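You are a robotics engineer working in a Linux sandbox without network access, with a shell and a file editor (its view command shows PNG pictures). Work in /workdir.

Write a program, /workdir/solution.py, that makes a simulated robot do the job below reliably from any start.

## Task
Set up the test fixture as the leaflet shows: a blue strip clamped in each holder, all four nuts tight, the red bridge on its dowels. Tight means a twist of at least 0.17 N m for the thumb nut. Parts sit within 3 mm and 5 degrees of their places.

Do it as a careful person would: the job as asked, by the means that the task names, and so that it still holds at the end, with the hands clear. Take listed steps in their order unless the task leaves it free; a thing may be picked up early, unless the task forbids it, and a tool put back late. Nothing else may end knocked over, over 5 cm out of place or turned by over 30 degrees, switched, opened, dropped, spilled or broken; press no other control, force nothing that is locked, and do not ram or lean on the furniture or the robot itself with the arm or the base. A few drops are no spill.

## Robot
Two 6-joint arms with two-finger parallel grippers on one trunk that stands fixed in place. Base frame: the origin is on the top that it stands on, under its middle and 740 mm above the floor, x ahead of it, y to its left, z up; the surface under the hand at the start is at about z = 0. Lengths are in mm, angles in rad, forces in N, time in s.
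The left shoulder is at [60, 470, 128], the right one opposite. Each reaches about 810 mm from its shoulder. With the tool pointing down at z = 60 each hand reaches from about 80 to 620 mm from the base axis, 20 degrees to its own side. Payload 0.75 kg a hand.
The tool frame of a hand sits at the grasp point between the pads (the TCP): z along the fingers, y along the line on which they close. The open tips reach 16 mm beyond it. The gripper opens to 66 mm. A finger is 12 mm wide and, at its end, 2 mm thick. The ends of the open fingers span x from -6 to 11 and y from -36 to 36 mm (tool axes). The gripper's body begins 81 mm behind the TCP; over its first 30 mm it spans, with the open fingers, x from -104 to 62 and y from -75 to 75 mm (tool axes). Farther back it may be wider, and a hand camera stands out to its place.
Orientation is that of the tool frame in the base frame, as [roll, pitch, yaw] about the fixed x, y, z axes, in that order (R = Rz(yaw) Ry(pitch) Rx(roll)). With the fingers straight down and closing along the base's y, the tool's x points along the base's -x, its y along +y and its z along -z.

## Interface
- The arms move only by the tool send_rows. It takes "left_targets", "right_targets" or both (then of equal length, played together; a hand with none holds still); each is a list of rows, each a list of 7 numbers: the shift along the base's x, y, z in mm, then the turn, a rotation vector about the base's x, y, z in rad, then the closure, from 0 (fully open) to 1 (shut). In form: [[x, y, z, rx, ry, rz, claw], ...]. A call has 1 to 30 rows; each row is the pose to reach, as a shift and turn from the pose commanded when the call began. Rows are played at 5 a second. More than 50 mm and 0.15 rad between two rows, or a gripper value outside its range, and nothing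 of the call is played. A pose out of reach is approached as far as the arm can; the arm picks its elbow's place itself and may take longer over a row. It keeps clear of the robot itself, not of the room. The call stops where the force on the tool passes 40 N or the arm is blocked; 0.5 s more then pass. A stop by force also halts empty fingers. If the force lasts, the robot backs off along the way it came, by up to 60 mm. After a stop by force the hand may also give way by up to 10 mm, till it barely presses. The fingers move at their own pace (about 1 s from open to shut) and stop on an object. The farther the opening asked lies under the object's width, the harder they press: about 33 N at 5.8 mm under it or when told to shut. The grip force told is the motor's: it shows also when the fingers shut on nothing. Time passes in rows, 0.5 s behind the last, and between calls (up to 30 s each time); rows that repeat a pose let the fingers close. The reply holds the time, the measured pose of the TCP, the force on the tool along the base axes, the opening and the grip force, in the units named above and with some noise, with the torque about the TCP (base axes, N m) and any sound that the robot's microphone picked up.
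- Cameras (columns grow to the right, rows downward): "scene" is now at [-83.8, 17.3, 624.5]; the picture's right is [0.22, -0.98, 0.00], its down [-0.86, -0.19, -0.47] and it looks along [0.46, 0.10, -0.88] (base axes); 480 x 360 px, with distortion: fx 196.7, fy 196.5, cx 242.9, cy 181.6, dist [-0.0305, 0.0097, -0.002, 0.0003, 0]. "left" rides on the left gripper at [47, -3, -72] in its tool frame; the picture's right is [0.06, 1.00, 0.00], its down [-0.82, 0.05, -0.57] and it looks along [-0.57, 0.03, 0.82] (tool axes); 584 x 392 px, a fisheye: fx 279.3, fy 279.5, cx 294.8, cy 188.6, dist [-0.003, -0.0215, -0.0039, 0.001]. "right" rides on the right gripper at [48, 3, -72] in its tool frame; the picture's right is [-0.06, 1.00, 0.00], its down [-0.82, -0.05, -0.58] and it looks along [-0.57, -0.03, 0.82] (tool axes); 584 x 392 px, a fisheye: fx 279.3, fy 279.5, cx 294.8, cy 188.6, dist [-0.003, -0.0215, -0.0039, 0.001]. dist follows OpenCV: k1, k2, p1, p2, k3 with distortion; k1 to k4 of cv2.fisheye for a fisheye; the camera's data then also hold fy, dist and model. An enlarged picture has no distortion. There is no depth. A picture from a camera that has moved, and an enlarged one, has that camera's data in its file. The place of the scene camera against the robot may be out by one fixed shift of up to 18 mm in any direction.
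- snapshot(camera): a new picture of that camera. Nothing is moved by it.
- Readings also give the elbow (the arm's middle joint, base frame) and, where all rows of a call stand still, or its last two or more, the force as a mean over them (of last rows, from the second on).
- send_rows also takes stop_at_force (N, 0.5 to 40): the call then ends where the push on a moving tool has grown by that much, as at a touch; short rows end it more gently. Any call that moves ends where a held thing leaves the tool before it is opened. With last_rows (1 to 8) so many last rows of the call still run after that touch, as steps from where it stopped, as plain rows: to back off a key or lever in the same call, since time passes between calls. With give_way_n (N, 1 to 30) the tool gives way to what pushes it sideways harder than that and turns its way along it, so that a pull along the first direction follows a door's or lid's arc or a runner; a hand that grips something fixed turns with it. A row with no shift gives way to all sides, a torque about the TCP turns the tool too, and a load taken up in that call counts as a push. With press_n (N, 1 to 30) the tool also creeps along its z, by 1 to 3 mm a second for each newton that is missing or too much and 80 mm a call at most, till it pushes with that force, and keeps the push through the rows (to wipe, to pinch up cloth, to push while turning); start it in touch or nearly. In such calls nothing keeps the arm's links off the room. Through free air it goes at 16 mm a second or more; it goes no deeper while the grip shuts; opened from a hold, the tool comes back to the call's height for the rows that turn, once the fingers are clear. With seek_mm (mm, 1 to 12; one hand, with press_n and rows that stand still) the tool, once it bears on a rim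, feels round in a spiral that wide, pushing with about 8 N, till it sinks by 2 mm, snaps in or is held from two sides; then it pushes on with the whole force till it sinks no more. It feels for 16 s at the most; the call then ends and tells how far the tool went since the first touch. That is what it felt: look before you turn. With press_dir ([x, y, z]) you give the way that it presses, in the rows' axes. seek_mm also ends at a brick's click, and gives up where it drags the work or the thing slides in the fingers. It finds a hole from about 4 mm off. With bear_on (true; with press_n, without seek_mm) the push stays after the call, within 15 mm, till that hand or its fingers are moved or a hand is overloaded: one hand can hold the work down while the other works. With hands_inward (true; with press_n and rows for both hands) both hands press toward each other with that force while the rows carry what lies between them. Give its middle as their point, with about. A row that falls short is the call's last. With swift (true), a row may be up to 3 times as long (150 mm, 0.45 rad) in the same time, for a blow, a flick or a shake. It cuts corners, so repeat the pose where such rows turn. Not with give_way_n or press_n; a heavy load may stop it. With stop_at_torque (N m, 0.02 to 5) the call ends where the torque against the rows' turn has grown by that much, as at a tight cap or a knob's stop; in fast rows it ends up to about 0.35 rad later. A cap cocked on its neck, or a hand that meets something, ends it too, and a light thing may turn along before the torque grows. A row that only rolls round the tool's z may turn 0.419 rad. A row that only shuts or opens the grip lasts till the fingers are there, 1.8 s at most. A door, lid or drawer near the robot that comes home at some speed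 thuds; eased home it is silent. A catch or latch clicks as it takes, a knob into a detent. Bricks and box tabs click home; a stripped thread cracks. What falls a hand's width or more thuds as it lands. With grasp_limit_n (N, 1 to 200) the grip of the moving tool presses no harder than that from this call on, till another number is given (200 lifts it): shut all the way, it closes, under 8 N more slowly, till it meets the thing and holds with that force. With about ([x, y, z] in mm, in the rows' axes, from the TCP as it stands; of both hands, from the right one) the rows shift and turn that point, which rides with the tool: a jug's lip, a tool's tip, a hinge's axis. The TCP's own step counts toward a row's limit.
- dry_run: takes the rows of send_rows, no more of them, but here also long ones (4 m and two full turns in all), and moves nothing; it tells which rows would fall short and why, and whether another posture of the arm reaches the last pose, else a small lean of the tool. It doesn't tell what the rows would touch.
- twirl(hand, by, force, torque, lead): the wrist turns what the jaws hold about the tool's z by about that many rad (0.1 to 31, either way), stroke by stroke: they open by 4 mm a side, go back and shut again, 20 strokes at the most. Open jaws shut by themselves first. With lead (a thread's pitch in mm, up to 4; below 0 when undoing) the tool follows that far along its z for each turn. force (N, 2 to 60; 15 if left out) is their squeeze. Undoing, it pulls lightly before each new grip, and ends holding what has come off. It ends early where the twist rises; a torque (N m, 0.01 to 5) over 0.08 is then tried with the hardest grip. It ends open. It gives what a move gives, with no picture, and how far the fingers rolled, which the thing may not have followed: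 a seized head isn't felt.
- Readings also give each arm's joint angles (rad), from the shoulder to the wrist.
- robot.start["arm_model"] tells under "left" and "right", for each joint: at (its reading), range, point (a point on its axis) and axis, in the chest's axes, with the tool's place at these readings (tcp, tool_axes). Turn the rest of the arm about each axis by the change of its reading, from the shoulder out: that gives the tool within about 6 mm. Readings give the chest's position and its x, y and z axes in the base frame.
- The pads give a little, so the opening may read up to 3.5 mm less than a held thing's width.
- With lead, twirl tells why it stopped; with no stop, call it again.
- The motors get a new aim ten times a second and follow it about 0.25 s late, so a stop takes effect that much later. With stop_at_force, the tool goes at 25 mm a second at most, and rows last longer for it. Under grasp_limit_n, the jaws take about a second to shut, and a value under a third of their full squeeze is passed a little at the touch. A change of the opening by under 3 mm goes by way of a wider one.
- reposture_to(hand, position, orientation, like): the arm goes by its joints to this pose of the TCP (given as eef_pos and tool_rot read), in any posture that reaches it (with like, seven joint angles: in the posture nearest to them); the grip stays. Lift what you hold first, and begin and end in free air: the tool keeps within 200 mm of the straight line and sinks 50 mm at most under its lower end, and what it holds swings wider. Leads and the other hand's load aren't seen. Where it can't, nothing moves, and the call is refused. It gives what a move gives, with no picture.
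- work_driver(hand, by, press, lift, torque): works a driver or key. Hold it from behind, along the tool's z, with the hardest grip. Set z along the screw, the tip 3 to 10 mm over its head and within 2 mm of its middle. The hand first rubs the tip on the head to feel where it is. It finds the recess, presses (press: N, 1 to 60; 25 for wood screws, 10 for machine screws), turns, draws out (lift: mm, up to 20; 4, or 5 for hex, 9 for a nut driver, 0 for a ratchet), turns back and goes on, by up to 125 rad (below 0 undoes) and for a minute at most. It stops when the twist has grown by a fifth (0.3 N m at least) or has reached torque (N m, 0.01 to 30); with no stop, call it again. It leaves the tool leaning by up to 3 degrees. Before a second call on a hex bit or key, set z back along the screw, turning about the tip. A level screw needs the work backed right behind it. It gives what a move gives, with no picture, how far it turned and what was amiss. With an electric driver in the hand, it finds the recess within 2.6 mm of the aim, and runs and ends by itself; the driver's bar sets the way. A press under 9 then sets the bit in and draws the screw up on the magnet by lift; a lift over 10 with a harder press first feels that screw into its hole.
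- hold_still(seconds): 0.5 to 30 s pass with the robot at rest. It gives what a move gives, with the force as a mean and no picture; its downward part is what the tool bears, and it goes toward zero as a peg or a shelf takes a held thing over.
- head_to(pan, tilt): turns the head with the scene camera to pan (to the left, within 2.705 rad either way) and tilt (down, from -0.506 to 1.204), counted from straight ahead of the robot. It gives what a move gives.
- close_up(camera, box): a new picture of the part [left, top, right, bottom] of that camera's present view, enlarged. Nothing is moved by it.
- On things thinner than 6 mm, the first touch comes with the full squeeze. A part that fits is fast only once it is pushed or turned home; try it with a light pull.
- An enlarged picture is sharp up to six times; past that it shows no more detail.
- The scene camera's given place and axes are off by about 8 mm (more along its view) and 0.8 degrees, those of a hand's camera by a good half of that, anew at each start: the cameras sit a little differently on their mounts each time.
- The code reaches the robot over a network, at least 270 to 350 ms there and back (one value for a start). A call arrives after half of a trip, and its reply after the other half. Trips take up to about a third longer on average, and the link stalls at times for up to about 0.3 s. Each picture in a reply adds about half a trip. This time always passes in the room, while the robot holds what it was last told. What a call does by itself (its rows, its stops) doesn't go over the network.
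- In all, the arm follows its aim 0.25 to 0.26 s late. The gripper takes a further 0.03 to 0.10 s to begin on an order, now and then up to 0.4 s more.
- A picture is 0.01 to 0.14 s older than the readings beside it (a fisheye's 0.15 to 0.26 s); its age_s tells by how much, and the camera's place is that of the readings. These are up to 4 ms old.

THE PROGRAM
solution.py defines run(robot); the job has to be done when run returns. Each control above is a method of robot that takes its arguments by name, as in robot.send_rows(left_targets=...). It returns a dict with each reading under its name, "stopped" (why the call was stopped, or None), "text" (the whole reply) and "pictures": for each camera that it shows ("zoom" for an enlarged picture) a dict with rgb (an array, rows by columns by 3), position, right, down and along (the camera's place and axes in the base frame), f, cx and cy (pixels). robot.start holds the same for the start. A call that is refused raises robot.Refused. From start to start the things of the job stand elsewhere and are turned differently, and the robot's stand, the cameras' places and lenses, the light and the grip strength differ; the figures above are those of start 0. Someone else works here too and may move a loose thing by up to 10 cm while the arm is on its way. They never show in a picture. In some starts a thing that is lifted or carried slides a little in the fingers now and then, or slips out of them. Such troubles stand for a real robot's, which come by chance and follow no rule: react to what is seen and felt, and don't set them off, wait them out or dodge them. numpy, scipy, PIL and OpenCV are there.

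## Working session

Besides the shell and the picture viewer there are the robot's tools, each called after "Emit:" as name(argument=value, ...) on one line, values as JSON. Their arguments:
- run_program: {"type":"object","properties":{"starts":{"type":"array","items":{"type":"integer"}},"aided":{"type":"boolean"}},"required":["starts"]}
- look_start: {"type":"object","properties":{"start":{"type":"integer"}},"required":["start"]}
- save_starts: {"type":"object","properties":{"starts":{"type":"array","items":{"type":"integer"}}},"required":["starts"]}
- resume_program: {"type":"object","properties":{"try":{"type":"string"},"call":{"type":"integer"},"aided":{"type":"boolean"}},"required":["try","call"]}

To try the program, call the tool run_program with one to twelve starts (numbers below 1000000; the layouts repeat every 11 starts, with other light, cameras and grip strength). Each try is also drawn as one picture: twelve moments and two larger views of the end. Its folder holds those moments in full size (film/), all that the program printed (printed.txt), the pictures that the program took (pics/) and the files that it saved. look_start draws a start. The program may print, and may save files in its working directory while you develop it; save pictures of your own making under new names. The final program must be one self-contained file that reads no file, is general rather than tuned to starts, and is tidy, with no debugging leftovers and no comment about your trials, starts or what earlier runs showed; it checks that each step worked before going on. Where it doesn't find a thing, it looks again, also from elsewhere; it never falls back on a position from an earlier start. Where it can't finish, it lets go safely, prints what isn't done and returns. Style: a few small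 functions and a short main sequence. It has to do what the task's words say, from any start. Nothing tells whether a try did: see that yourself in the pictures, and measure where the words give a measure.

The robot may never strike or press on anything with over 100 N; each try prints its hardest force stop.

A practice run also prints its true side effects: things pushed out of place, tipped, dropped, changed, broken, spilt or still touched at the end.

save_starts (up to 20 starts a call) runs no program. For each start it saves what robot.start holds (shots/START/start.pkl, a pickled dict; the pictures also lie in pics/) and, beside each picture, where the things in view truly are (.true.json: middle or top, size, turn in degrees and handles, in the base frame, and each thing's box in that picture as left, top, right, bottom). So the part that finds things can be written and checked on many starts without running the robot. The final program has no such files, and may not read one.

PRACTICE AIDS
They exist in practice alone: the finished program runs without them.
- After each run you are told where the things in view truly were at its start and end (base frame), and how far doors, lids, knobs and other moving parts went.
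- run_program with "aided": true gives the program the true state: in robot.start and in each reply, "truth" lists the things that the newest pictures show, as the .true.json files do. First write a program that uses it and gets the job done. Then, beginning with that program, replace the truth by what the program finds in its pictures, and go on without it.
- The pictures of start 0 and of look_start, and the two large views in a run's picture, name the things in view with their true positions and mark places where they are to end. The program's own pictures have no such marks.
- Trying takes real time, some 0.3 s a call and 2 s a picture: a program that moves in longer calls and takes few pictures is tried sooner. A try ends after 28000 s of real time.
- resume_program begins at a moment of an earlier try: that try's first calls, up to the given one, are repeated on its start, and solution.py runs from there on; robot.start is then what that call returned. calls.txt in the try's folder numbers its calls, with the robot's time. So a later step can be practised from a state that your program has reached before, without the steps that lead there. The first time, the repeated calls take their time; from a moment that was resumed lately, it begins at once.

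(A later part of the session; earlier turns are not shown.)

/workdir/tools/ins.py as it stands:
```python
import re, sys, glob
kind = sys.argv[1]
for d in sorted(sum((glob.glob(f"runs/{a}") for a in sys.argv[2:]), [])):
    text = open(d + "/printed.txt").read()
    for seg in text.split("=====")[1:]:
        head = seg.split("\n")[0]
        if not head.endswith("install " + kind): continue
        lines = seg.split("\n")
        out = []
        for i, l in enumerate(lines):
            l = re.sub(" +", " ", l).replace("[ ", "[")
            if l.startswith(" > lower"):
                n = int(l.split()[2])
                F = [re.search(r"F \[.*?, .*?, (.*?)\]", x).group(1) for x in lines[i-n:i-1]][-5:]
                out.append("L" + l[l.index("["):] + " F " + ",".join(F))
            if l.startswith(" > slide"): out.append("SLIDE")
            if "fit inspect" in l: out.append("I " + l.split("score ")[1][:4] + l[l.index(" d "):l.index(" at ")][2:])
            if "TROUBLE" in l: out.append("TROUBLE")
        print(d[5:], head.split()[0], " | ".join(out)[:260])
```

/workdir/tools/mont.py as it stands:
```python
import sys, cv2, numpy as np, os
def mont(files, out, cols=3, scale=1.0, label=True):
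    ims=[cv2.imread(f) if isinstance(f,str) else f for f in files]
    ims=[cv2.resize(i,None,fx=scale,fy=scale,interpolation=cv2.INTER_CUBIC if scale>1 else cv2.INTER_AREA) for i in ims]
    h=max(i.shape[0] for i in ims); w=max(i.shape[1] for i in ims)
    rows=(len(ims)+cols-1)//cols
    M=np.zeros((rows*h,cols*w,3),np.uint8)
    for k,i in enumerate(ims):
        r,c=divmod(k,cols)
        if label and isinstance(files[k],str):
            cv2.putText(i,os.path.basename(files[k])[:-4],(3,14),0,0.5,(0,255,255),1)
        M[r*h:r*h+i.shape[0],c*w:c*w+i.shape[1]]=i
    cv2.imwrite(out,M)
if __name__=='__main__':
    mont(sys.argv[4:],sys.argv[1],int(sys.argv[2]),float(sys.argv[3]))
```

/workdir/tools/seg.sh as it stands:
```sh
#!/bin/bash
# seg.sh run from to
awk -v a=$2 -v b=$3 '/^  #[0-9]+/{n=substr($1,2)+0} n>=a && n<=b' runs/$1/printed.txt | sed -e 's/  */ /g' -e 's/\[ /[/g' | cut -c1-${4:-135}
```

```bash
cd /workdir && python3 tools/ins.py "clamp disc" '014_*' | cut -c10-150 | grep -v '^[0-9]* #[0-9]* TROUBLE$' | sed -E 's/([0-9]\.[0-9])[0-9]/\1/g'; echo; python3 tools/ins.py "thumb nut" '014_*' | cut -c10-150 | grep -v '^[0-9]* #[0-9]* TROUBLE$'| sed -E 's/([0-9]\.[0-9])[0-9]/\1/g'
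```

```text
22 #183 L[0.8 2.7 -1.3 0.6 -0.1 0.1] F 4.8,4.8,7.3,11.2,12.5 | I 0.7 [0.1 0.8 -0.6 -1.4 1.0 -0. ]
22 #232 L[0.0 1.9 0.5 0.8 -0.0 0.0] F 3.0,3.9,6.1,9.1,12.5 | I 0.7 [-0.3 0.8 0.7 -1.2 0.3 -0.0]
22 #272 L[1.1 1.0 -0.5 0.3 0.4 0.0] F 4.5,3.8,5.0,13.3,17.2 | I 0.7 [0.7 0.4 0.2 -2.0 0.7 0.0]
22 #310 L[0.1 1.4 -0.0 0.5 -0.4 0.0] F 3.9,4.1,6.5,12.1,15.7 | I 0.7 [-0.4 0.2 0.7 -1.7 -0.1 0.0]
23 #178 L[-0.3 -2.9 -2.2 -2. -0.1 -0.6] F 8.9,12.7,11.5,16.4,16.6 | I 0.7 [0.1 -1.5 -0.7 0.2 -0.4 -0.0]
23 #227 L[0.0 -1.0 0.7 -0.9 0.2 0.1] F 3.0,3.0,3.0,9.5,10.0 | I 0.6 [-0.1 -0.5 0.7 0.2 0.3 -0.0]
23 #264 L[-0.6 -2.3 -2.1 -1.3 0.6 0.1 ] F 5.0,10.8,14.9,17.1,20.6 | I 0.7 [-0.4 -0.9 0.9 0.8 -0.1 0.0]
23 #307 L[-0.2 -1.0 0.1 0.2 0.3 -0.2] F 4.4,5.0,2.3,12.0,15.1 | I 0.6 [-0.2 -0.6 0.8 1.3 -0.3 0.0]
24 #236 L[-0.6 -1.3 -0.2 -1.2 -0.7 -0.0] F 3.5,3.7,4.8,7.5,13.3 | I 0.7 [-0.4 0.2 1.0 -4.3 0.5 -0.0]
24 #291 L[-0.1 -1.8 -0.3 -1.5 -0.9 0.3] F 4.0,5.8,8.0,10.5,12.7 | I 0.7 [-0.6 -0.7 0.6 0.8 0.4 -0.0]
24 #330 L[-0.2 -0.6 -0.9 0.8 -0.5 -0.6] F 3.4,3.5,9.0,12.8,15.7 | I 0.8 [0.1 -0.1 -0.1 -0.3 0.6 0. ]
24 #366 L[0.2 -2.0 -2.3 -0.5 0.2 0.2] F 3.1,9.3,13.4,14.1,19.6 | I 0.7 [-0.3 -0.0 0.0 1.1 0.3 -0.0]
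25 #200 L[1.3 1.7 -1.7 2.4 -0.3 -0.1] F 3.9,5.1,6.7,6.4,8.2 | I 0.7 [0.1 0.1 -1.6 -0.2 1.0 0.0]
25 #252 L[1.1 1.0 0.5 0.0 -0.6 -0.3] F 4.7,4.7,6.0,7.3,10.7 | I 0.7 [0.0 0.5 0.4 0.0 0.9 0.0]
25 #294 L[0.3 0.8 -0.6 0.3 -0.2 0.0] F 5.1,4.3,7.5,10.2,13.9 | I 0.7 [0.3 0.3 -0.3 -0.2 -0.0 -0. ]
25 #333 L[0.0 0.4 1.9 0.0 -1.1 0.1] F 4.7,3.9,8.0,11.2,15.9 | SLIDE | L[0.1 -1.0 1.5 -0.2 -1.0 -0.0] F 14.7,17.6,21.0 | TROUBLE |
25 #397 L[0.5 1.2 1.5 0.0 -1.1 -0.1 ] F 5.2,4.9,9.8,14.1,16.5 | SLIDE | L[0.5 -0.6 1.3 0.1 -1.2 0.0] F 13.8,16.3,20.1 | TROUBLE | L[
25 #473 L[0.0 1.2 1.5 -0.3 -1.5 0. ] F 4.7,4.6,7.2,10.8,16.0 | SLIDE | L[0.2 -1.1 0.9 -0.2 -1.6 0.1] F 14.3,17.3,20.6 | I 0.7 [0.3
27 #193 L[0.3 1.1 -1.4 1.2 0.3 0.1] F 4.5,4.3,8.8,10.8,12.7 | I 0.8 [0.0 0.0 -0.7 -1.1 0.7 0.0]
27 #241 L[0.2 0.6 -0.3 -0.0 0.2 0.2] F 4.5,4.4,7.9,12.7,15.8 | I 0.8 [-0.0 -0.8 0.7 -0.9 0.4 -0.0]
27 #278 L[-0.0 0.6 -1.1 0.7 0.3 0.0] F 4.2,4.0,10.7,13.6,16.8 | I 0.7 [-0.2 0.1 -0.3 -0.8 0.0 -0.0]
27 #315 L[0.0 1.1 -0.5 0.6 0.6 0.1] F 4.0,4.3,9.4,12.3,17.1 | I 0.7 [0.1 0.2 0.1 -1.5 -0.7 0. ]
28 #260 L[0.1 0.8 -0.9 0.4 0.1 -0.1] F 3.7,3.9,3.4,8.8,11.8 | I 0.8 [-0.1 -0.3 -0.0 -1.6 0.7 0. ]
28 #307 L[0.1 1.1 -0.3 0.8 -0.0 0.2] F 4.4,4.8,3.9,7.5,11.7 | I 0.7 [-0.1 0.0 0.8 -1.3 0.2 -0.0]
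28 #344 L[0.1 0.0 -1.1 0.2 0.1 -0.0] F 3.8,4.0,10.1,13.7,12.0 | I 0.7 [-0.1 -0.1 0.5 -0.2 0.2 -0.0]
28 #398 L[-0.4 0.4 -0.6 0.9 -0.3 0.0] F 4.3,3.7,3.8,5.8,13.1 | I 0.7 [-0.2 -0.0 0.3 0.5 -0.2 0. ]
29 #192 L[1.6 0.8 -1.5 1. 0.2 -0.5] F 5.5,4.0,10.1,14.2,16.6 | I 0.7 [0.8 0.2 -0.6 -1.2 1.3 -0.0]
29 #245 L[0.6 0.9 0.9 0.8 0.0 -0.2] F 4.5,4.7,6.6,9.6,12.2 | I 0.7 [0.0 -0.2 1.2 -1.2 0.7 0.0]
29 #296 L[1.5 0.2 -1.1 0.4 0.1 -0.3] F 3.7,5.7,9.5,15.4,17.4 | I 0.7 [0.6 0.2 -0.0 -0.2 -0.1 0.0]
29 #337 L[0.7 0.4 0.1 -0.5 -0.3 -0.0] F 3.6,4.9,8.8,12.5,16.7 | I 0.7 [0.1 0.5 0.4 -0.0 -0.9 -0.0]
30 #190 L[0.3 -2.6 -1.6 -0.0 -0.5 -0.1] F 6.4,11.7,12.8,15.0,18.6 | I 0.7 [-0.2 -0.7 1.0 1.6 -0.9 -0.0]
30 #239 L[0.6 -2.0 -1.9 -0.7 -0.1 0.6] F 7.6,9.4,11.7,14.3,17.8 | I 0.7 [0.2 -0.9 0.5 0.7 0.4 0. ]
30 #288 L[-0.3 -0.5 -0.6 -0.3 0.4 0.1] F 4.4,4.6,9.2,15.2,19.5 | I 0.7 [-0.0 0.1 0.4 2.0 -0.2 0. ]
30 #328 L[-0.2 -0.9 -1.6 -0.6 0.5 -0.2 ] F 3.4,6.7,11.2,15.3,20.5 | I 0.7 [-0.1 0.0 0.5 1.9 0.3 0.0]
31 #187 L[-0.0 2.5 -0.6 1.0 0.0 0.3 ] F 3.6,4.8,6.3,9.3,10.3 | I 0.8 [-0.5 1.1 0.0 -1.3 0.9 0.0]
31 #238 L[-0.1 1.3 -1.2 0.1 -0.0 0.3] F 4.0,4.0,4.4,8.5,12.4 | I 0.8 [-0.4 0.4 -0.4 -1.2 0.3 -0.0]
31 #275 L[0.3 1.7 -1.0 0.2 0.5 0.1] F 3.5,3.9,7.9,11.8,12.5 | I 0.7 [0.2 0.8 0.1 -0.2 -0.4 -0.0]
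31 #342 TROUBLE | L[-0.0 -2.4 3.2 -1.1 -0.1 0.0] F 6.9,7.2,9.1,15.7,18.1
31 #399 TROUBLE | TROUBLE
31 #443 L[0.1 0.5 1. 0.6 0.5 0.4] F 3.0,4.2,12.0,12.9,17.6 | I 0.8 [0.4 0.1 2.2 0.0 0. -0. ]

22 #353 L[0.9 2.6 -1.7 2.7 0.2 0.1] F 4.8,6.0,9.9,7.7,10.9 | I 0.7 [0.7 1.3 -1.0 0.3 -0.7 0.0]
22 #397 L[0.3 2.5 -1.4 1.2 -0.3 -0.0] F 4.5,5.1,6.4,10.4,14.2 | I 0.8 [0.1 1.4 -0.6 1. 0.0 -0.0]
22 #442 L[0.6 0.5 -0.5 0.0 -0.1 0.2 ] F 3.0,4.6,10.6,12.9,13.9 | I 0.8 [0.8 0.5 -0.2 0.0 -0.8 0.0]
22 #477 L[0.4 0.4 -0.2 -0.5 -0.4 -0.1] F 3.6,3.8,4.8,10.9,14.4 | I 0.8 [0.4 0.7 -0.4 0.2 -0.5 -0.0]
23 #364 L[-0.2 -1.4 -1.0 -0.3 0.1 0.3] F 4.3,3.4,6.8,12.5,13.7 | I 0.7 [0.0 -1.2 -0.4 0.3 -0.2 -0.0]
23 #396 L[0.0 -0.8 -0.4 0.2 0.1 -0.0] F 4.3,3.2,8.2,11.1,14.3 | I 0.7 [-0.1 -1.1 -0.3 0.2 0.2 0.0]
23 #430 L[-0. -2.6 -4.1 -0.4 -0.0 -0.2] F 12.9,15.2,17.1,18.0,19.0 | TROUBLE | L[0.6 -0.3 -1.6 -0.2 -0.9 0.0] F 4.7,5.1,6.2,13.1,21
23 #479 L[-0.0 -0.6 -0.5 0.2 0.1 0.3 ] F 4.8,3.9,6.5,13.8,15.3 | I 0.8 [-0.2 -0.4 0.7 -0.0 0.7 0.0]
23 #513 L[1.1 -3.4 -9.8 -0.6 -0.0 -0.3] F 17.4,17.0,17.3,17.4,17.9 | TROUBLE | L[0.6 -0.5 -4.4 -0.3 -0.4 -0.0] F 5.9,5.0,5.7,17.8
23 #581 L[0.7 -2.7 -4.9 -0.1 0.0 -0.3] F 10.0,14.8,16.4,17.9,18.2 | TROUBLE | L[-0.2 -0.1 -3.7 -0.6 -0.7 0.0] F 5.5,4.6,6.0,15.0,
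23 #630 L[0.3 -2.0 -3.7 -0.3 -0.0 -0.7 ] F 6.5,14.0,15.7,16.4,18.1 | TROUBLE | L[-0.5 1.1 -1.5 -0.5 -0.8 -0.3 ] F 6.4,4.5,6.3,9.7,19
23 #677 L[0.3 -2.1 -5.6 -0.9 0.1 -0.5] F 14.1,16.6,17.0,17.5,18.7 | TROUBLE | L[-0.3 0.0 -3.9 -0.6 -0.2 0.0] F 6.2,6.2,6.2,13.9,2
23 #727 L[0.0 -0.9 -0.8 -0.0 -0.1 -0.1] F 4.3,3.8,10.9,13.8,16.7 | I 0.7 [0.0 -0.7 0.1 -0.2 0.6 -0.0]
24 #422 L[0.4 -0.4 -0.0 1.1 -0.6 -0.0] F 3.4,4.2,4.0,10.8,13.7 | I 0.9 [-0.3 -0.0 1.1 0.2 0.4 0.0]
24 #452 L[0.2 -0.7 -0.0 0.6 -0.7 0.0] F 2.5,4.7,10.9,12.3 | I 0.8 [0.1 -0.1 0.4 0.1 -0.2 0.0]
24 #484 L[-0.1 -0.3 -1.3 0.5 -0.8 -0.0] F 4.1,3.7,5.5,12.8,14.7 | I 0.8 [-0.5 0.8 -0.0 -0.3 0.6 0.0]
24 #516 L[-0.2 0.2 -1.1 0.2 0.1 0.1] F 3.6,2.9,4.5,12.5,15.0 | I 0.8 [-0.1 0.6 -0.4 -0.4 0.2 -0.0]
25 #521 L[1.0 1.3 -1.5 1.9 -0.9 -0.5] F 3.8,5.3,3.9,9.3,12.9 | I 0.8 [0.5 0.9 -1.5 -0.2 -0.0 0.0]
25 #568 L[0.4 1.1 -0.5 0.5 0.0 -0.1] F 4.9,4.6,3.7,7.3,11.7 | I 0.8 [0.1 0.7 -0.7 0.2 -0.0 -0.0]
25 #603 L[0.8 0.5 -0.8 0.1 0.6 -0.3 ] F 4.7,4.8,7.5,14.1,16.8 | I 0.8 [0.7 0.4 -1. -0.8 0.1 0.0]
25 #640 L[0.2 0.4 -0.1 -0.5 0.0 0.5] F 2.6,4.0,11.5,14.8,16.4 | I 0.7 [0.4 0.0 1.4 2.3 -1.1 0.0]
27 #363 L[1.1 0.5 -1.6 -0.0 0.3 -0.1] F 0.7,3.5,4.3,7.2,13.0 | I 0.8 [1.1 0.1 -1.2 0.2 -1.0 0.0]
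27 #402 L[0.1 0.7 -0.5 0.0 0.4 0.1] F -0.5,5.0,9.9,12.3,14.4 | I 0.8 [0.3 0.7 -0.6 1.0 -0.1 -0. ]
27 #438 L[0.9 0.3 -0.3 -0.1 -0.3 0.2] F 3.7,4.3,7.2,15.0,15.4 | I 0.8 [0.8 -0.1 -0.5 -0.3 -1.4 -0. ]
27 #473 L[0.1 0.3 0.0 -0.3 1.5 -0.0] F 3.9,4.9,5.9,9.6,14.7 | I 0.9 [0.3 0.2 -0.4 0.3 -0.6 0.0]
28 #446 L[0.3 1.8 -1.8 1.1 -0.2 0.0] F 3.5,2.7,10.1,12.4,14.2 | I 0.8 [0.6 0.4 -1.0 0.4 -0.7 0.0]
28 #485 L[0.2 1.2 -1.4 1.7 -0.0 -0.3 ] F 4.6,3.3,8.6,12.5,14.8 | I 0.8 [-0.0 0.6 -0.7 1.0 0.1 -0. ]
28 #523 L[1.1 3.1 -8.4 0.6 -0.5 0.3] F 14.0,15.2,16.1,15.8,15.9 | TROUBLE | L[-0.3 0.3 -3.9 1.2 0.1 0.1] F 4.4,3.7,5.1,16.5,28.2
28 #576 L[0.5 1.1 0.1 0.7 -0.4 -0.3] F 4.1,2.7,11.0,14.4 | I 0.7 [0.5 0.6 0.2 -0.2 -0.8 0.0]
28 #633 L[-0.2 0.0 -0.0 0.1 0.1 -0.0] F 3.5,3.4,9.9,12.1,15.7 | I 0.7 [0.1 0.8 0.9 1.3 -0.7 0.0]
29 #376 L[1.0 1.1 -1.7 1.2 -0.6 -0.4] F 2.7,5.9,6.7,12.9,14.4 | I 0.7 [0.8 0.4 -1.3 0.5 -0.9 -0.0]
29 #426 L[0.2 1.1 -0.5 1.3 -0.2 -0.1 ] F 5.1,5.0,9.0,10.5,15.2 | I 0.8 [0.1 0.4 -0.5 1.2 -0.0 -0.0]
29 #465 L[0.8 -0.3 -0.5 0.1 0.0 -0.0] F 4.8,5.1,4.9,11.2,15.0 | I 0.7 [0.6 -0.2 -0.1 0.4 -0.5 0.0]
29 #496 L[0.2 0.4 -0.4 0.0 0.0 0.2] F 3.6,4.8,8.8,14.3,17.3 | I 0.7 [0.3 -0.0 -0.1 0.2 -0.6 0.0]
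30 #392 L[0.6 -0.9 -0.7 -0.0 0.3 0.1 ] F 2.3,4.9,6.8,14.4,15.3 | I 0.8 [-0.0 -0.6 0.6 -0.4 0.8 -0.0]
30 #423 L[0.9 -2.2 -8.1 -0.7 -0.7 -0.2] F 13.4,13.4,14.1,13.3,13.9 | TROUBLE | L[0.7 -0.8 -2.8 -0.9 -0.9 0.0] F 8.8,13.7,16.6,13.1
30 #476 L[0.3 -0.1 -0.2 -0.7 -0.8 0.1] F 2.6,3.3,3.4,9.9,12.7 | I 0.8 [0.4 -0.4 0.1 -0.2 -0.5 0.0]
30 #512 L[-0.2 -1.9 -8.5 -0.0 -0.2 -0.0] F 12.7,13.9,14.4,13.9,16.4 | TROUBLE | L[-1.9 1.2 -2.1 0.1 -0.0 0.1] F 2.4,4.8,4.9,4.8,1
30 #560 L[-0.2 -2.3 -9.1 -0.5 -0.2 -0.0] F 14.3,14.1,14.9,14.6,18.3 | TROUBLE | TROUBLE | L[-198.3 -312.8 68.8 2.5 -1.6 -40.4] F 7
30 #618 L[-0.3 0.6 -9.8 0.7 0.4 -0.1] F 4.7,5.0,4.7,7.0,4.6 | TROUBLE | L[-0.5 1.4 5.0 -1.3 0.8 -0.3] F 4.6,4.9,8.8,13.5,18.1
30 #664 L[-0.8 -2.4 -8.5 -0.7 -0.1 -0.3] F 12.7,13.2,13.5,14.2,13.9 | TROUBLE | L[0.8 -0.6 -2.8 -0.5 -0.5 -0.0] F 4.9,5.5,5.4,15.
30 #718 L[-0.7 0.7 -9.9 0.6 0.2 -0.2] F 5.0,4.6,4.6,6.8,6.1 | TROUBLE | L[-0.0 1.3 5.3 -1.3 -0.0 -0.2] F 5.3,6.5,11.2,14.9,19.9
30 #769 L[-0.6 -1.7 -8.1 -0.4 0.3 -0.1] F 13.2,14.8,16.3,14.3,14.2 | TROUBLE | L[-0.7 0.2 -3.5 -0.7 -0.6 -0.6] F 4.8,5.5,4.8,7.8,
31 #519 L[0.3 2.3 -9.7 2.5 -2.9 0.0] F 2.6,2.8,4.5,4.5,4.5 | TROUBLE | L[1.2 0.6 -0.1 1.2 -0.8 -0.0] F 4.0,4.9,6.3,8.8,16.9
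31 #588 L[-0.1 1.1 -7.9 -2.7 -1.4 0.1] F 3.6,4.2,3.0,5.8,9.5 | TROUBLE | L[2.1 1.7 3.0 1.4 -1.6 -0.2] F 4.9,4.8,6.7,13.1,16.7
31 #659 L[-0.3 1.5 -8.7 -1.4 -0.1 0.1] F 2.3,4.8,7.3,5.9,8.7 | TROUBLE | L[1.6 1.5 1.2 1.9 -1.0 -0.2] F 4.0,6.3,9.3,13.9,15.0
31 #719 L[-0.5 1.0 -0.0 -0.5 0.6 -0.0] F 4.1,3.7,10.6,13.5,14.3 | I 0.8 [-0.3 0.9 0.3 0.0 -0.3 -0.0]
31 #758 L[-0.3 2.5 -2.0 0.9 0.6 -0.2] F 3.7,4.1,9.9,9.2,12.1 | I 0.8 [-0.2 1.5 -0.6 0.6 -0.0 0. ]
31 #806 L[-0.1 0.6 0.6 -0.2 -0.2 0.1] F 4.9,3.8,9.7,12.7 | I 0.8 [0.4 1.7 0.1 2.9 -0.9 -0.0]
31 #860 L[-0.5 1.2 -8.0 -1.2 -1.4 0.2 ] F 1.7,2.5,3.1,3.6,7.3 | TROUBLE | L[1.0 1.2 3.3 1.9 -1.5 -0.0] F 2.9,4.0,6.2,10.9,17.3
31 #920 L[-0.0 1.4 -9.7 -2.2 4.7 -0. ] F 3.7,4.6,5.0,4.3,4.9 | TROUBLE | L[0.4 0.6 0.9 1.3 -0.7 -0.2] F 3.6,4.9,4.6,9.7,14.4
31 #972 L[-0.8 1.4 -8.1 0.3 -1.2 -0.1] F 3.8,6.1,9.1,10.6,6.5 | TROUBLE | L[0.6 0.9 2.0 1.8 -0.2 -0.3] F 4.8,4.5,7.2,10.2,12.5
31 #1034 L[-0.2 1.2 -8.0 -1.2 -1.6 -0.1] F 3.5,2.7,4.0,6.8,9.8 | TROUBLE | L[0.8 1.1 2.2 1.3 -1.0 -0.1] F 3.4,5.0,5.8,10.2,16.9
```

```bash
cd /workdir; grep -H "left the tool" runs/0*/printed.txt | grep -v TROUBLE | sed -e 's/  */ /g' | cut -c6-150; tools/seg.sh 014_start31 500 530 150
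```

```text
008_start2/printed.txt: #26 t60 move r [ 2.3 -0.5 120.7] -> [ 186. -193. 115.2] [-0.7 1. -1.4] F [0.7, 1.3, 5.1] gap 0.0 24.5 stopped in row 10 (
009_start2/printed.txt: #26 t60 move r [ 2.3 -0.5 122.6] -> [ 185.6 -193.8 96.9] [-0.5 0.6 -1.3] F [0.4, 1.8, 4.5] gap 0.2 25.0 stopped in row 8 
009_start6/printed.txt: #99 t156 move l [ -1.9 1.3 120.3] -> [ 34.1 314.9 77.8] [ 0.2 11.9 -82.2] F [0.2, -1.1, 3.9] gap 0.0 10.7 stopped in row 
009_start6/printed.txt: #637 t1030 roll r [0. 0. 0.] -> [ 60.1 -19.1 90.6] [ 0.9 1.8 -43. ] F [-1.0, -5.8, -1.3] gap 0.0 24.0 stopped in row 9 (r
009_start6/printed.txt: #739 t1214 roll r [0. 0. 0.] -> [161.6 -17.4 90.4] [ 2.2 2.6 -46. ] F [-1.1, -5.9, -1.1] gap 0.1 25.0 stopped in row 9 (r
009_start9/printed.txt: #777 t1261 roll r [0. 0. 0.] -> [173.3 0.4 91.5] [ 2.3 2.6 -45.9] F [-1.4, -7.2, -1.4] gap 0.0 24.0 stopped in row 9 (rig
014_start23/printed.txt: #896 t1626 roll l [0. 0. 0.] -> [53.5 54.4 95.8] [ 0.1 -0.3 24.2] F [-0.6, 4.4, -0.5] -0.02 gap 0.0 stopped in row 7 (le
014_start23/printed.txt: #909 t1648 roll l [0. 0. 0.] -> [53.6 61.2 99. ] [ 0.2 1.1 -6.9] F [-0.2, -0.4, -0.3] -0.07 gap 0.0 stopped in row 5 (le
014_start23/printed.txt: #922 t1670 roll l [0. 0. 0.] -> [53.3 60.9 99.9] [-0.4 0.9 -5.7] F [-0.8, 2.0, -0.2] -0.08 gap 0.0 stopped in row 4 (lef
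014_start23/printed.txt: #937 t1697 roll l [0. 0. 0.] -> [55. 69.6 98.4] [ 0.8 1.2 -48.7] F [-0.3, 8.3, -2.2] 0.07 gap 0.2 stopped in row 7 (left
014_start23/printed.txt: #953 t1726 roll l [0. 0. 0.] -> [ 53.6 59.3 100.6] [-0.5 1.4 16. ] F [-0.4, 2.0, -0.1] -0.04 gap 0.1 stopped in row 8 (l
014_start23/printed.txt: #967 t1750 roll l [0. 0. 0.] -> [53.2 61.3 99.1] [-0.5 0.9 -8.3] F [-0.6, -0.1, 0.7] -0.09 gap 0.0 stopped in row 5 (lef
014_start24/printed.txt: #148 t258 move r [113.3 -3.3 1.5] -> [ 27.2 -195. 125.4] [-1.7 0.2 23.7] F [-0.6, 3.0, 2.0] 0.02 gap 0.0 stopped in row 
014_start25/printed.txt: #23 t50 move l [ -3. -0.2 121.9] -> [ 12.3 236.2 121.4] [ 0.7 -0.6 21.3] F [0.1, -0.4, 4.1] 0.04 gap 0.0 stopped in row 
014_start28/printed.txt: #111 t153 move l [ -1.7 1.2 120.9] -> [ 35.5 333.6 79.8] [ 0.5 11.8 -82.5] F [0.4, -0.7, 4.2] 0.05 gap 0.0 stopped in ro
014_start28/printed.txt: #396 t592 move r [ -1.4 -0.3 114. ] -> [ 67.4 -320.3 127.8] [-0.1 0.8 88.2] F [0.9, 0.2, 5.2] 0.01 gap 0.0 stopped in ro
014_start28/printed.txt: #631 t952 move r [ -1.4 -0.1 110.6] -> [ 4.1 -313.3 117.6] [ -0.3 0.6 109.6] F [0.2, -0.3, 5.3] -0.06 gap 0.1 stopped in
014_start29/printed.txt: #617 t1039 roll l [0. 0. 0.] -> [67.3 93.3 73.3] [ 1.1 -0.2 16.1] F [-0.9, 5.1, -0.5] 0.01 gap 0.0 stopped in row 10 (le
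014_start31/printed.txt: #441 t614 move r [-0.1 0.1 72.9] -> [ 54.4 -349.5 71.5] [-0.3 20.8 93.2] F [0.7, 1.3, 5.0] -0.02 gap 0.1 stopped in row 
014_start31/printed.txt: #517 t718 move r [ 36.7 267.9 -5.1] -> [158.2 -9.1 128.6] [ 0. -12.9 87.4] F [3.8, 13.3, 0.8] 0.06 gap 0.0 stopped in ro
 #500 close_up scene
 fit find thumb nut score 0.00 size 0 d [0. 0. 0. 0. 0. 0.] at [194. 105. 4.]
 #501 close_up scene
 fit find thumb nut score 0.76 size 127 d [0.05 0.19 0.63 -0.05 -0.03 0. ] at [1.05 -228.81 4.63]
 fit find thumb nut score 0.81 size 129 d [0.2 0.47 0.7 -0.03 -0.01 0. ] at [-5.8 -288.53 4.7 ]
 fit find thumb nut score 0.79 size 124 d [0.28 -0.65 -0.79 -0.1 -0.06 0. ] at [8.28 -169.65 3.21]
 fit find thumb nut score 0.84 size 130 d [0.52 -0.01 -0.05 -0.07 -0.01 -0. ] at [-12.48 -349.01 3.95]
 fit find thumb nut score 0.00 size 0 d [0. 0. 0. 0. 0. 0.] at [207. -14. 4.]
 #502 t693 grip r [0. 0. 0.] -> [260.3 -399.5 233.9] [1.2 -0.8 22.9] F [0.2, -0.9, -4.2] -0.01 gap 38.2 
 #503 dry every row is in reach
 #504 dry every row is in reach
 #505 t697 move r [-119.1 228.9 -103.5] -> [139.3 -174.9 130. ] [0.4 -14.8 99.8] F [-2.4, -8.8, -1.0] 0.03 gap 38.2 
 #506 t699 move r [-131.2 4.7 -0.2] -> [11.2 -169.4 130.6] [-0.2 -14.4 99.9] F [1.8, -8.2, -2.1] -0.03 gap 38.2 
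 #507 t701 move r [-2.6 -1.3 -36.7] -> [6.8 -167.7 99.1] [-0.2 -15. 99.9] F [1.3, 1.4, 5.4] -0.04 gap 38.2 
 #508 close_up right
 fit find thumb nut score 0.91 size 294 d [0. -0.72 1.54 0.25 0.08 -0.01] at [8.28 -169.37 4.75]
 fit find thumb nut score 1.00 size 286 d [0.02 -0.23 2.29 0.13 0.42 -0.02] at [1.3 -228.88 5.5 ]
 #509 t704 move r [1.9 -2.8 -43.6] -> [7.7 -171. 55.8] [-0.3 -14.3 100.2] F [-0.9, 1.1, 4.8] 0.04 gap 38.2 
 #510 close_up right
 fit find thumb nut score 0.91 size 332 d [-0.63 0.03 -0.51 0.42 0.17 0.02] at [8.65 -168.34 4.24]
 fit find thumb nut score 0.95 size 295 d [0.14 0.24 0.32 0.56 1.13 -0.06] at [1.43 -228.14 5.07]
 #511 t706 move r [1.3 1.7 -18.8] -> [8.2 -169.4 37.2] [0.2 -14.1 99.7] F [-1.1, 0.5, 5.5] 0.08 gap 38.2 
 #512 t707 step_down r [0.5 0.1 -6. ] -> [8.6 -168.6 31.5] [0.1 -14.3 99.4] F [0.1, 2.0, 5.2] -0.04 gap 38.2 
 #513 t709 step_down r [0.2 -0.6 -5.3] -> [9.4 -169.8 25.5] [-0. -14. 99.5] F [-0.7, 1.6, 4.8] 0.07 gap 38.2 
 > come_down 2 calls [0.6 -0.51 0.46 -0.36 -0.07 -0.29]
 #514 t710 grip r [0. 0. 0.] -> [9.6 -170. 25. ] [-0. -14. 99.5] F [-1.2, 2.6, 6.3] -0.05 gap 23.5 
 #515 t713 move r [-0.7 -0. 115.7] -> [10.2 -173.2 130.8] [0. -12.5 99.5] F [0.7, 1.0, -6.6] 0.0 gap 23.5 
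 #516 t715 move r [130.1 -0.4 2.2] -> [138.8 -172.6 137.8] [0.5 -13.2 99.3] F [-3.5, -7.9, -3.9] 0.0 gap 23.5 
 #517 t718 move r [36.7 267.9 -5.1] -> [158.2 -9.1 128.6] [0. -12.9 87.4] F [3.8, 13.3, 0.8] 0.06 gap 0.0 stopped in row 9 (right hand): the held thin
TROUBLE #517 stopped in row 9 (right hand): the held thing left the tool; the commanded pose is now the measured one
 #518 t719 grip r [0. 0. 0.] -> [158.5 -10.1 127.9] [0.3 -13. 87.3] F [4.1, 14.1, 0.2] 0.03 gap 38.0 
 #519 t722 move r [-0.1 0.1 55. ] -> [158.4 -10.9 177.8] [0.3 -12.5 87.4] F [0.3, 1.5, -7.1] -0.03 gap 38.0 
===== #519 t722 install thumb nut
 #520 t726 move r [99.1 -388.9 41.9] -> [259.8 -399.4 237.4] [-0.3 -1.9 22.7] F [4.9, 2.8, 1.9] -0.01 gap 38.0 
 #521 close_up scene
 fit find thumb nut score 0.00 size 0 d [0. 0. 0. 0. 0. 0.] at [194. 105. 4.]
 #522 close_up scene
 fit find thumb nut score 0.81 size 129 d [0.21 0.49 0.71 -0.03 -0.01 0. ] at [-5.79 -288.51 4.71]
 fit find thumb nut score 0.76 size 127 d [0.06 0.22 0.65 -0.05 -0.03 -0. ] at [1.06 -228.78 4.65]
 fit find thumb nut score 0.85 size 130 d [0.53 0.01 -0.01 -0.07 -0.01 -0.01] at [-12.47 -348.99 3.99]
 fit find thumb nut score 0.65 size 102 d [1.91 -0.34 -0.48 0.01 0.05 -0. ] at [330.91 -161.34 3.52]
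 fit find thumb nut score 0.00 size 0 d [0. 0. 0. 0. 0. 0.] at [207. -14. 4.]
 #523 t729 grip r [0. 0. 0.] -> [259.6 -399.7 237.2] [-0.3 -1.9 22.7] F [5.2, 2.4, 1.8] 0.0 gap 38.0 
 #524 dry every row is in reach
 #525 dry every row is in reach
 #526 t733 move r [72.3 236. -107. ] -> [327.9 -166.3 126.4] [0.1 -13.8 48.7] F [-5.5, -6.2, -0.5] -0.03 gap 38.0 
 #527 t734 move r [2.4 4. -32.1] -> [333.5 -158.3 98.7] [-0.1 -14.8 48.6] F [1.0, 0.4, 5.2] -0.02 gap 38.0 
 #528 close_up right
 fit find thumb nut score 0.74 size 282 d [3.24 3.78 -7.89 0.12 0.15 -0.06] at [333.15 -161.56 -4.37]
 #529 t737 move r [-0.9 -4.2 -52.3] -> [332.8 -161.2 46.8] [-0.1 -14.5 49. ] F [1.0, 1.3, 5.2] 0.06 gap 38.0 
 #530 close_up right
 fit find thumb nut score 0.73 size 331 d [-0.28 -0.39 -0.04 0.14 0.24 -0.06] at [333.88 -160.95 -4.41]
```

```bash
cd /workdir && ls runs/014_start31/fit_0{3,4,5}*.jpg | xargs -n1 basename | tr '\n' ' '; tools/seg.sh 014_start31 322 342 170
```

```text
fit_0314.jpg fit_0344.jpg fit_0345.jpg fit_0375.jpg fit_0377.jpg fit_0386.jpg fit_0402.jpg fit_0403.jpg fit_0433.jpg fit_0435.jpg fit_0446.jpg fit_0447.jpg fit_0466.jpg fit_0468.jpg fit_0477.jpg fit_0481.jpg fit_0497.jpg fit_0500.jpg fit_0501.jpg fit_0508.jpg fit_0510.jpg fit_0521.jpg fit_0522.jpg fit_0528.jpg fit_0530.jpg fit_0541.jpg fit_0545.jpg fit_0591.jpg fit_0592.jpg fit_0598.jpg  #322 dry right hand would fall short: row 2 (row 2: the arm would meet the robot's body; short by 67.0 mm and 0.0 rad; no clear posture reaches the last pose from here)
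 #323 dry right hand would fall short: row 2 (row 2: the arm would meet the robot's body; short by 83.0 mm and 0.0 rad; no clear posture reaches the last pose from here)
 #324 dry right hand would fall short: row 2 (row 2: the arm would meet the robot's body; short by 83.0 mm and 0.0 rad; no clear posture reaches the last pose from here)
 #325 dry right hand would fall short: row 2 (row 2: the arm would meet the robot's body; short by 82.0 mm and 0.0 rad; no clear posture reaches the last pose from here)
 #326 dry every row is in reach
 #327 dry right hand would fall short: row 2 (row 2: the arm would meet the robot's body; short by 18.0 mm and 0.0 rad; no clear posture reaches the last pose from here; 
 #328 dry right hand would fall short: row 2 (row 2: the arm would meet the robot's body; short by 79.0 mm and 0.0 rad; no clear posture reaches the last pose from here)
 #329 dry right hand would fall short: row 2 (row 2: the arm would meet the robot's body; short by 81.0 mm and 0.0 rad; no clear posture reaches the last pose from here)
 #330 dry right hand would fall short: row 2 (row 2: the arm would meet the robot's body; short by 81.0 mm and 0.0 rad; no clear posture reaches the last pose from here)
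 #331 dry every row is in reach
 #332 dry right hand would fall short: row 2 (row 2: the arm would meet the robot's body; short by 70.0 mm and 0.0 rad; no clear posture reaches the last pose from here)
 #333 dry right hand would fall short: row 2 (row 2: the arm would meet the robot's body; short by 90.0 mm and 0.0 rad; no clear posture reaches the last pose from here)
 #334 dry right hand would fall short: row 2 (row 2: the arm would meet the robot's body; short by 84.0 mm and 0.0 rad; no clear posture reaches the last pose from here)
 #335 dry right hand would fall short: row 2 (row 2: the arm would meet the robot's body; short by 82.0 mm and 0.0 rad; no clear posture reaches the last pose from here)
 #336 dry every row is in reach
 #337 dry every row is in reach
 #338 t512 move r [-0. 0. 17.6] -> [175.2 -11.9 137.8] [0. 2.3 75.7] F [0.4, 1.5, -6.9] 0.03 gap 47.8 
 #339 t516 move r [-126.7 -335.4 -8.4] -> [52.6 -343.8 147.6] [-0. 17.6 93.5] F [1.1, 7.1, 2.0] 0.03 gap 47.8 
 #340 t518 move r [0.2 -4.1 -55.5] -> [53.2 -348.7 101.4] [0.1 19.5 93.7] F [0.3, 1.1, 4.5] 0.03 gap 47.8 right hand out of reach, approached as far as the arm can: row 5
TROUBLE #340 the hand does not get there
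 #341 t519 grip r [0. 0. 0.] -> [53.2 -348.9 101.2] [0.1 19.5 93.7] F [-1.1, 0.6, 4.8] 0.01 gap 47.8 
 #342 t522 move r [-0. 0. 55.] -> [53.1 -352. 152.3] [0.1 20.5 93.6] F [0.6, 1.0, -6.0] 0.0 gap 47.8 
===== #342 t522 install clamp disc
```

```bash
cd /workdir && tools/seg.sh 014_start31 374 387 140; echo ...; tools/seg.sh 014_start31 432 442 190; echo ...; tools/seg.sh 014_start31 798 806 190 | grep -v dry; echo ...; tools/seg.sh 014_start31 854 859 190 | grep -v dry; python3 tools/mont.py /tmp/m.jpg 3 0.55 runs/014_start31/fit_0377.jpg runs/014_start31/fit_0386.jpg runs/014_start31/fit_0510.jpg runs/014_start31/fit_0530.jpg runs/014_start31/fit_0545.jpg runs/014_start31/fit_0522.jpg
```

```text
 #374 t540 move r [-4.5 1.2 -41.8] -> [52.1 -346.8 91.6] [-0.1 20.3 93.5] F [0.5, 0.5, 5.3] 0.04 gap 47.8 
 #375 close_up right
 fit find clamp disc score 0.75 size 229 d [0.12 -0.31 -0.98 0.03 0.02 0. ] at [54.44 -354.38 2.64]
 #376 t543 move r [2. 0.7 -40.5] -> [53. -345.2 52.8] [0.3 19.9 93.7] F [-0.6, 0.4, 5.4] 0.03 gap 47.8 
 #377 close_up right
 fit find clamp disc score 0.84 size 240 d [0.2 0.36 1.41 0.03 -0.01 -0. ] at [54.63 -354.02 4.05]
 #378 t545 move r [1.2 -0.6 -18.4] -> [53.6 -345.6 33.6] [0.3 19.9 93.5] F [-1.4, 2.5, 5.0] -0.02 gap 47.8 
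 #379 t546 step_down r [0.4 -0.1 -5.9] -> [54.3 -345. 27.7] [-0.1 19.9 93.3] F [1.2, 1.3, 5.1] -0.09 gap 47.8 
 #380 t547 step_down r [-0.2 -0.6 -4. ] -> [54.5 -345.7 24.3] [-0.1 20. 93.4] F [-0.4, 1.0, 4.6] -0.08 gap 47.8 
 #381 t549 step_down r [-0.3 -0.1 -1.5] -> [54.9 -346.2 23.1] [-0.1 20. 93.4] F [0.2, 1.2, 5.4] 0.0 gap 47.8 
 #382 t550 step_down r [-0.6 0.4 -0.6] -> [54.3 -346.4 23. ] [-0.2 20. 93.4] F [0.0, 0.2, 3.5] 0.11 gap 47.8 
 > come_down 4 calls [0.27 -0.66 0.54 0.06 -0.19 0.06]
 #383 t552 grip r [0. 0. 0.] -> [53.6 -346.7 22.8] [0.2 20.2 93.7] F [-0.6, -2.4, 7.7] 0.08 gap 32.8 
 #384 t554 move r [-0.4 0.1 115.5] -> [54. -348.8 133.6] [0.1 21.3 93.3] F [0.3, 0.0, -7.0] 0.07 gap 32.3 
 #385 t558 move r [29.1 341.9 -1. ] -> [78. -7.1 128.5] [-0.7 19.5 53.9] F [-3.4, -17.7, -4.1] -0.04 gap 32.3 
 #386 close_up right
 fit learn_place base plate score 0.63 size 2094 d [0.87 -0.34 -0.81 -0.2 -0.35 0.08] at [124.54 44.1 -0.81]
 fit <genexpr> clamp disc score 0.42 size 216 d [0.09 1.59 -2.56 -0.49 -0.37 -0.01] at [73.05 -12.05 108.11]
 fit <genexpr> clamp disc score 0.49 size 304 d [1.06 0.8 -2.09 -21.72 14.77 0.09] at [74.01 -12.83 108.58]
TROUBLE #386 the clamp disc does not sit in the hand as it was taken
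 #387 t564 move r [-27.5 -339. 0.9] -> [54.8 -345. 135.4] [0.7 19.4 93.4] F [0.3, 8.4, -0.5] -0.02 gap 32.3 
...
 #432 t602 move r [-3.8 -2.5 -39. ] -> [52.8 -348.9 94.9] [0.1 19.9 93.3] F [1.1, 0.9, 4.3] 0.0 gap 48.6 
 #433 close_up right
 fit find clamp disc score 0.75 size 228 d [-0.15 -0.01 -2.56 0.02 0.01 0. ] at [54.82 -355.49 2.37]
 #434 t605 move r [1.7 1.6 -44.1] -> [53.7 -347.7 51.7] [0.3 19.9 93.4] F [-0.2, 0.6, 6.1] -0.08 gap 48.6 
 #435 close_up right
 fit find clamp disc score 0.84 size 240 d [0.19 -0.58 1.91 0.04 -0.02 -0. ] at [55.01 -355.07 4.27]
 #436 t607 move r [1. 0.9 -17. ] -> [54.2 -346.1 34.1] [-0. 20. 92.7] F [0.7, 2.1, 5.2] -0.02 gap 48.6 
 #437 t608 step_down r [0.3 -0.5 -5.8] -> [55. -346.7 28.4] [-0.4 20. 93.1] F [0.2, 0.6, 5.7] -0.07 gap 48.6 
 #438 t610 step_down r [-0.4 -0.1 -4.6] -> [54.5 -346.8 23.3] [-0.4 20.1 93.1] F [-0.3, 1.3, 4.5] 0.09 gap 48.6 
 > come_down 2 calls [0.07 -0.05 0.66 -0.07 -0.39 0.08]
 #439 t611 grip r [0. 0. 0.] -> [53.5 -346.8 22.5] [-0.1 20.1 93.2] F [-0.4, 0.5, 4.7] -0.02 gap 32.3 
 #440 t613 move r [-0.3 0.2 115.8] -> [54.5 -352. 65.5] [-0.3 21.3 93.2] F [-0.6, -0.7, -6.7] -0.03 gap 33.0 right hand out of reach, approached as far as the arm can: row 4 (row 4: the arm 
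TROUBLE #440 the hand does not get there
 #441 t614 move r [-0.1 0.1 72.9] -> [54.4 -349.5 71.5] [-0.3 20.8 93.2] F [0.7, 1.3, 5.0] -0.02 gap 0.1 stopped in row 2 (right hand): the held thing left the tool; the commanded pose is no
TROUBLE #441 stopped in row 2 (right hand): the held thing left the tool; the commanded pose is now the measured one
 #442 t616 grip r [0. 0. 0.] -> [54.4 -349.7 71.2] [-0.3 20.8 93.2] F [0.1, 0.2, 3.8] 0.01 gap 48.4 
...
 #798 t1151 move r [-0.1 0. 28.1] -> [73.6 94.9 139.9] [0.9 -11.9 88.2] F [0.7, -0.9, -7.1] 0.01 gap 38.6 
 #799 t1156 move r [182.4 -494.8 79.5] -> [258.6 -398. 237.5] [-0.4 -1.2 23.2] F [0.7, 0.2, -6.0] 0.02 gap 38.6 
 #800 t1158 grip l [0. 0. 0.] -> [259.4 396.7 231.2] [-2. 0.4 -22.7] F [-0.1, 0.2, -0.9] -0.03 gap 37.8 
 #803 t1162 move l [244.1 -75.1 -102.7] -> [502. 322.6 154.7] [-0.6 -2.8 -19.4] F [-20.8, 6.8, 23.1] -0.34 gap 38.8 
 #804 t1163 move l [2.5 2.2 -64.8] -> [503.3 322. 155.3] [-0.6 -2.8 -19.4] F [-6.8, 2.7, -0.7] -0.04 gap 39.8 stopped in row 3 (left hand): the force on the tool passed its limit at 47 N (th
TROUBLE #804 stopped in row 3 (left hand): the force on the tool passed its limit at 47 N (the readings are from after the stop); the commanded pose is now the measured one
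 #805 t1165 grip l [0. 0. 0.] -> [503.7 322.5 155.5] [-0.5 -2.9 -19.8] F [-7.4, 3.0, -2.8] -0.03 gap 38.3 
 #806 t1167 move l [-0.3 0.2 55. ] -> [504.1 322.6 207.7] [-0.5 -2.9 -19.4] F [-9.0, 2.8, -4.8] -0.05 gap 38.3 
===== #806 t1167 install thumb nut
...
 #854 t1232 grip l [0. 0. 0.] -> [261. 398.3 226.8] [-0.1 -0.4 -22.8] F [0.1, -0.4, 0.3] 0.01 gap 38.3 
 #858 t1237 move l [331.4 -97.7 -96.1] -> [535.4 298.1 152.9] [-0.1 -11.5 -23.9] F [8.3, -2.2, 6.1] -0.1 gap 41.9 stopped in row 15 (left hand): the force on the tool passed its limit at 58 
TROUBLE #858 stopped in row 15 (left hand): the force on the tool passed its limit at 58 N (the readings are from after the stop); the commanded pose is now the measured one
 #859 t1238 grip l [0. 0. 0.] -> [534.5 296.7 152.6] [-0.2 -11.6 -23.9] F [5.8, -2.6, 5.8] -0.13 gap 38.6 
```

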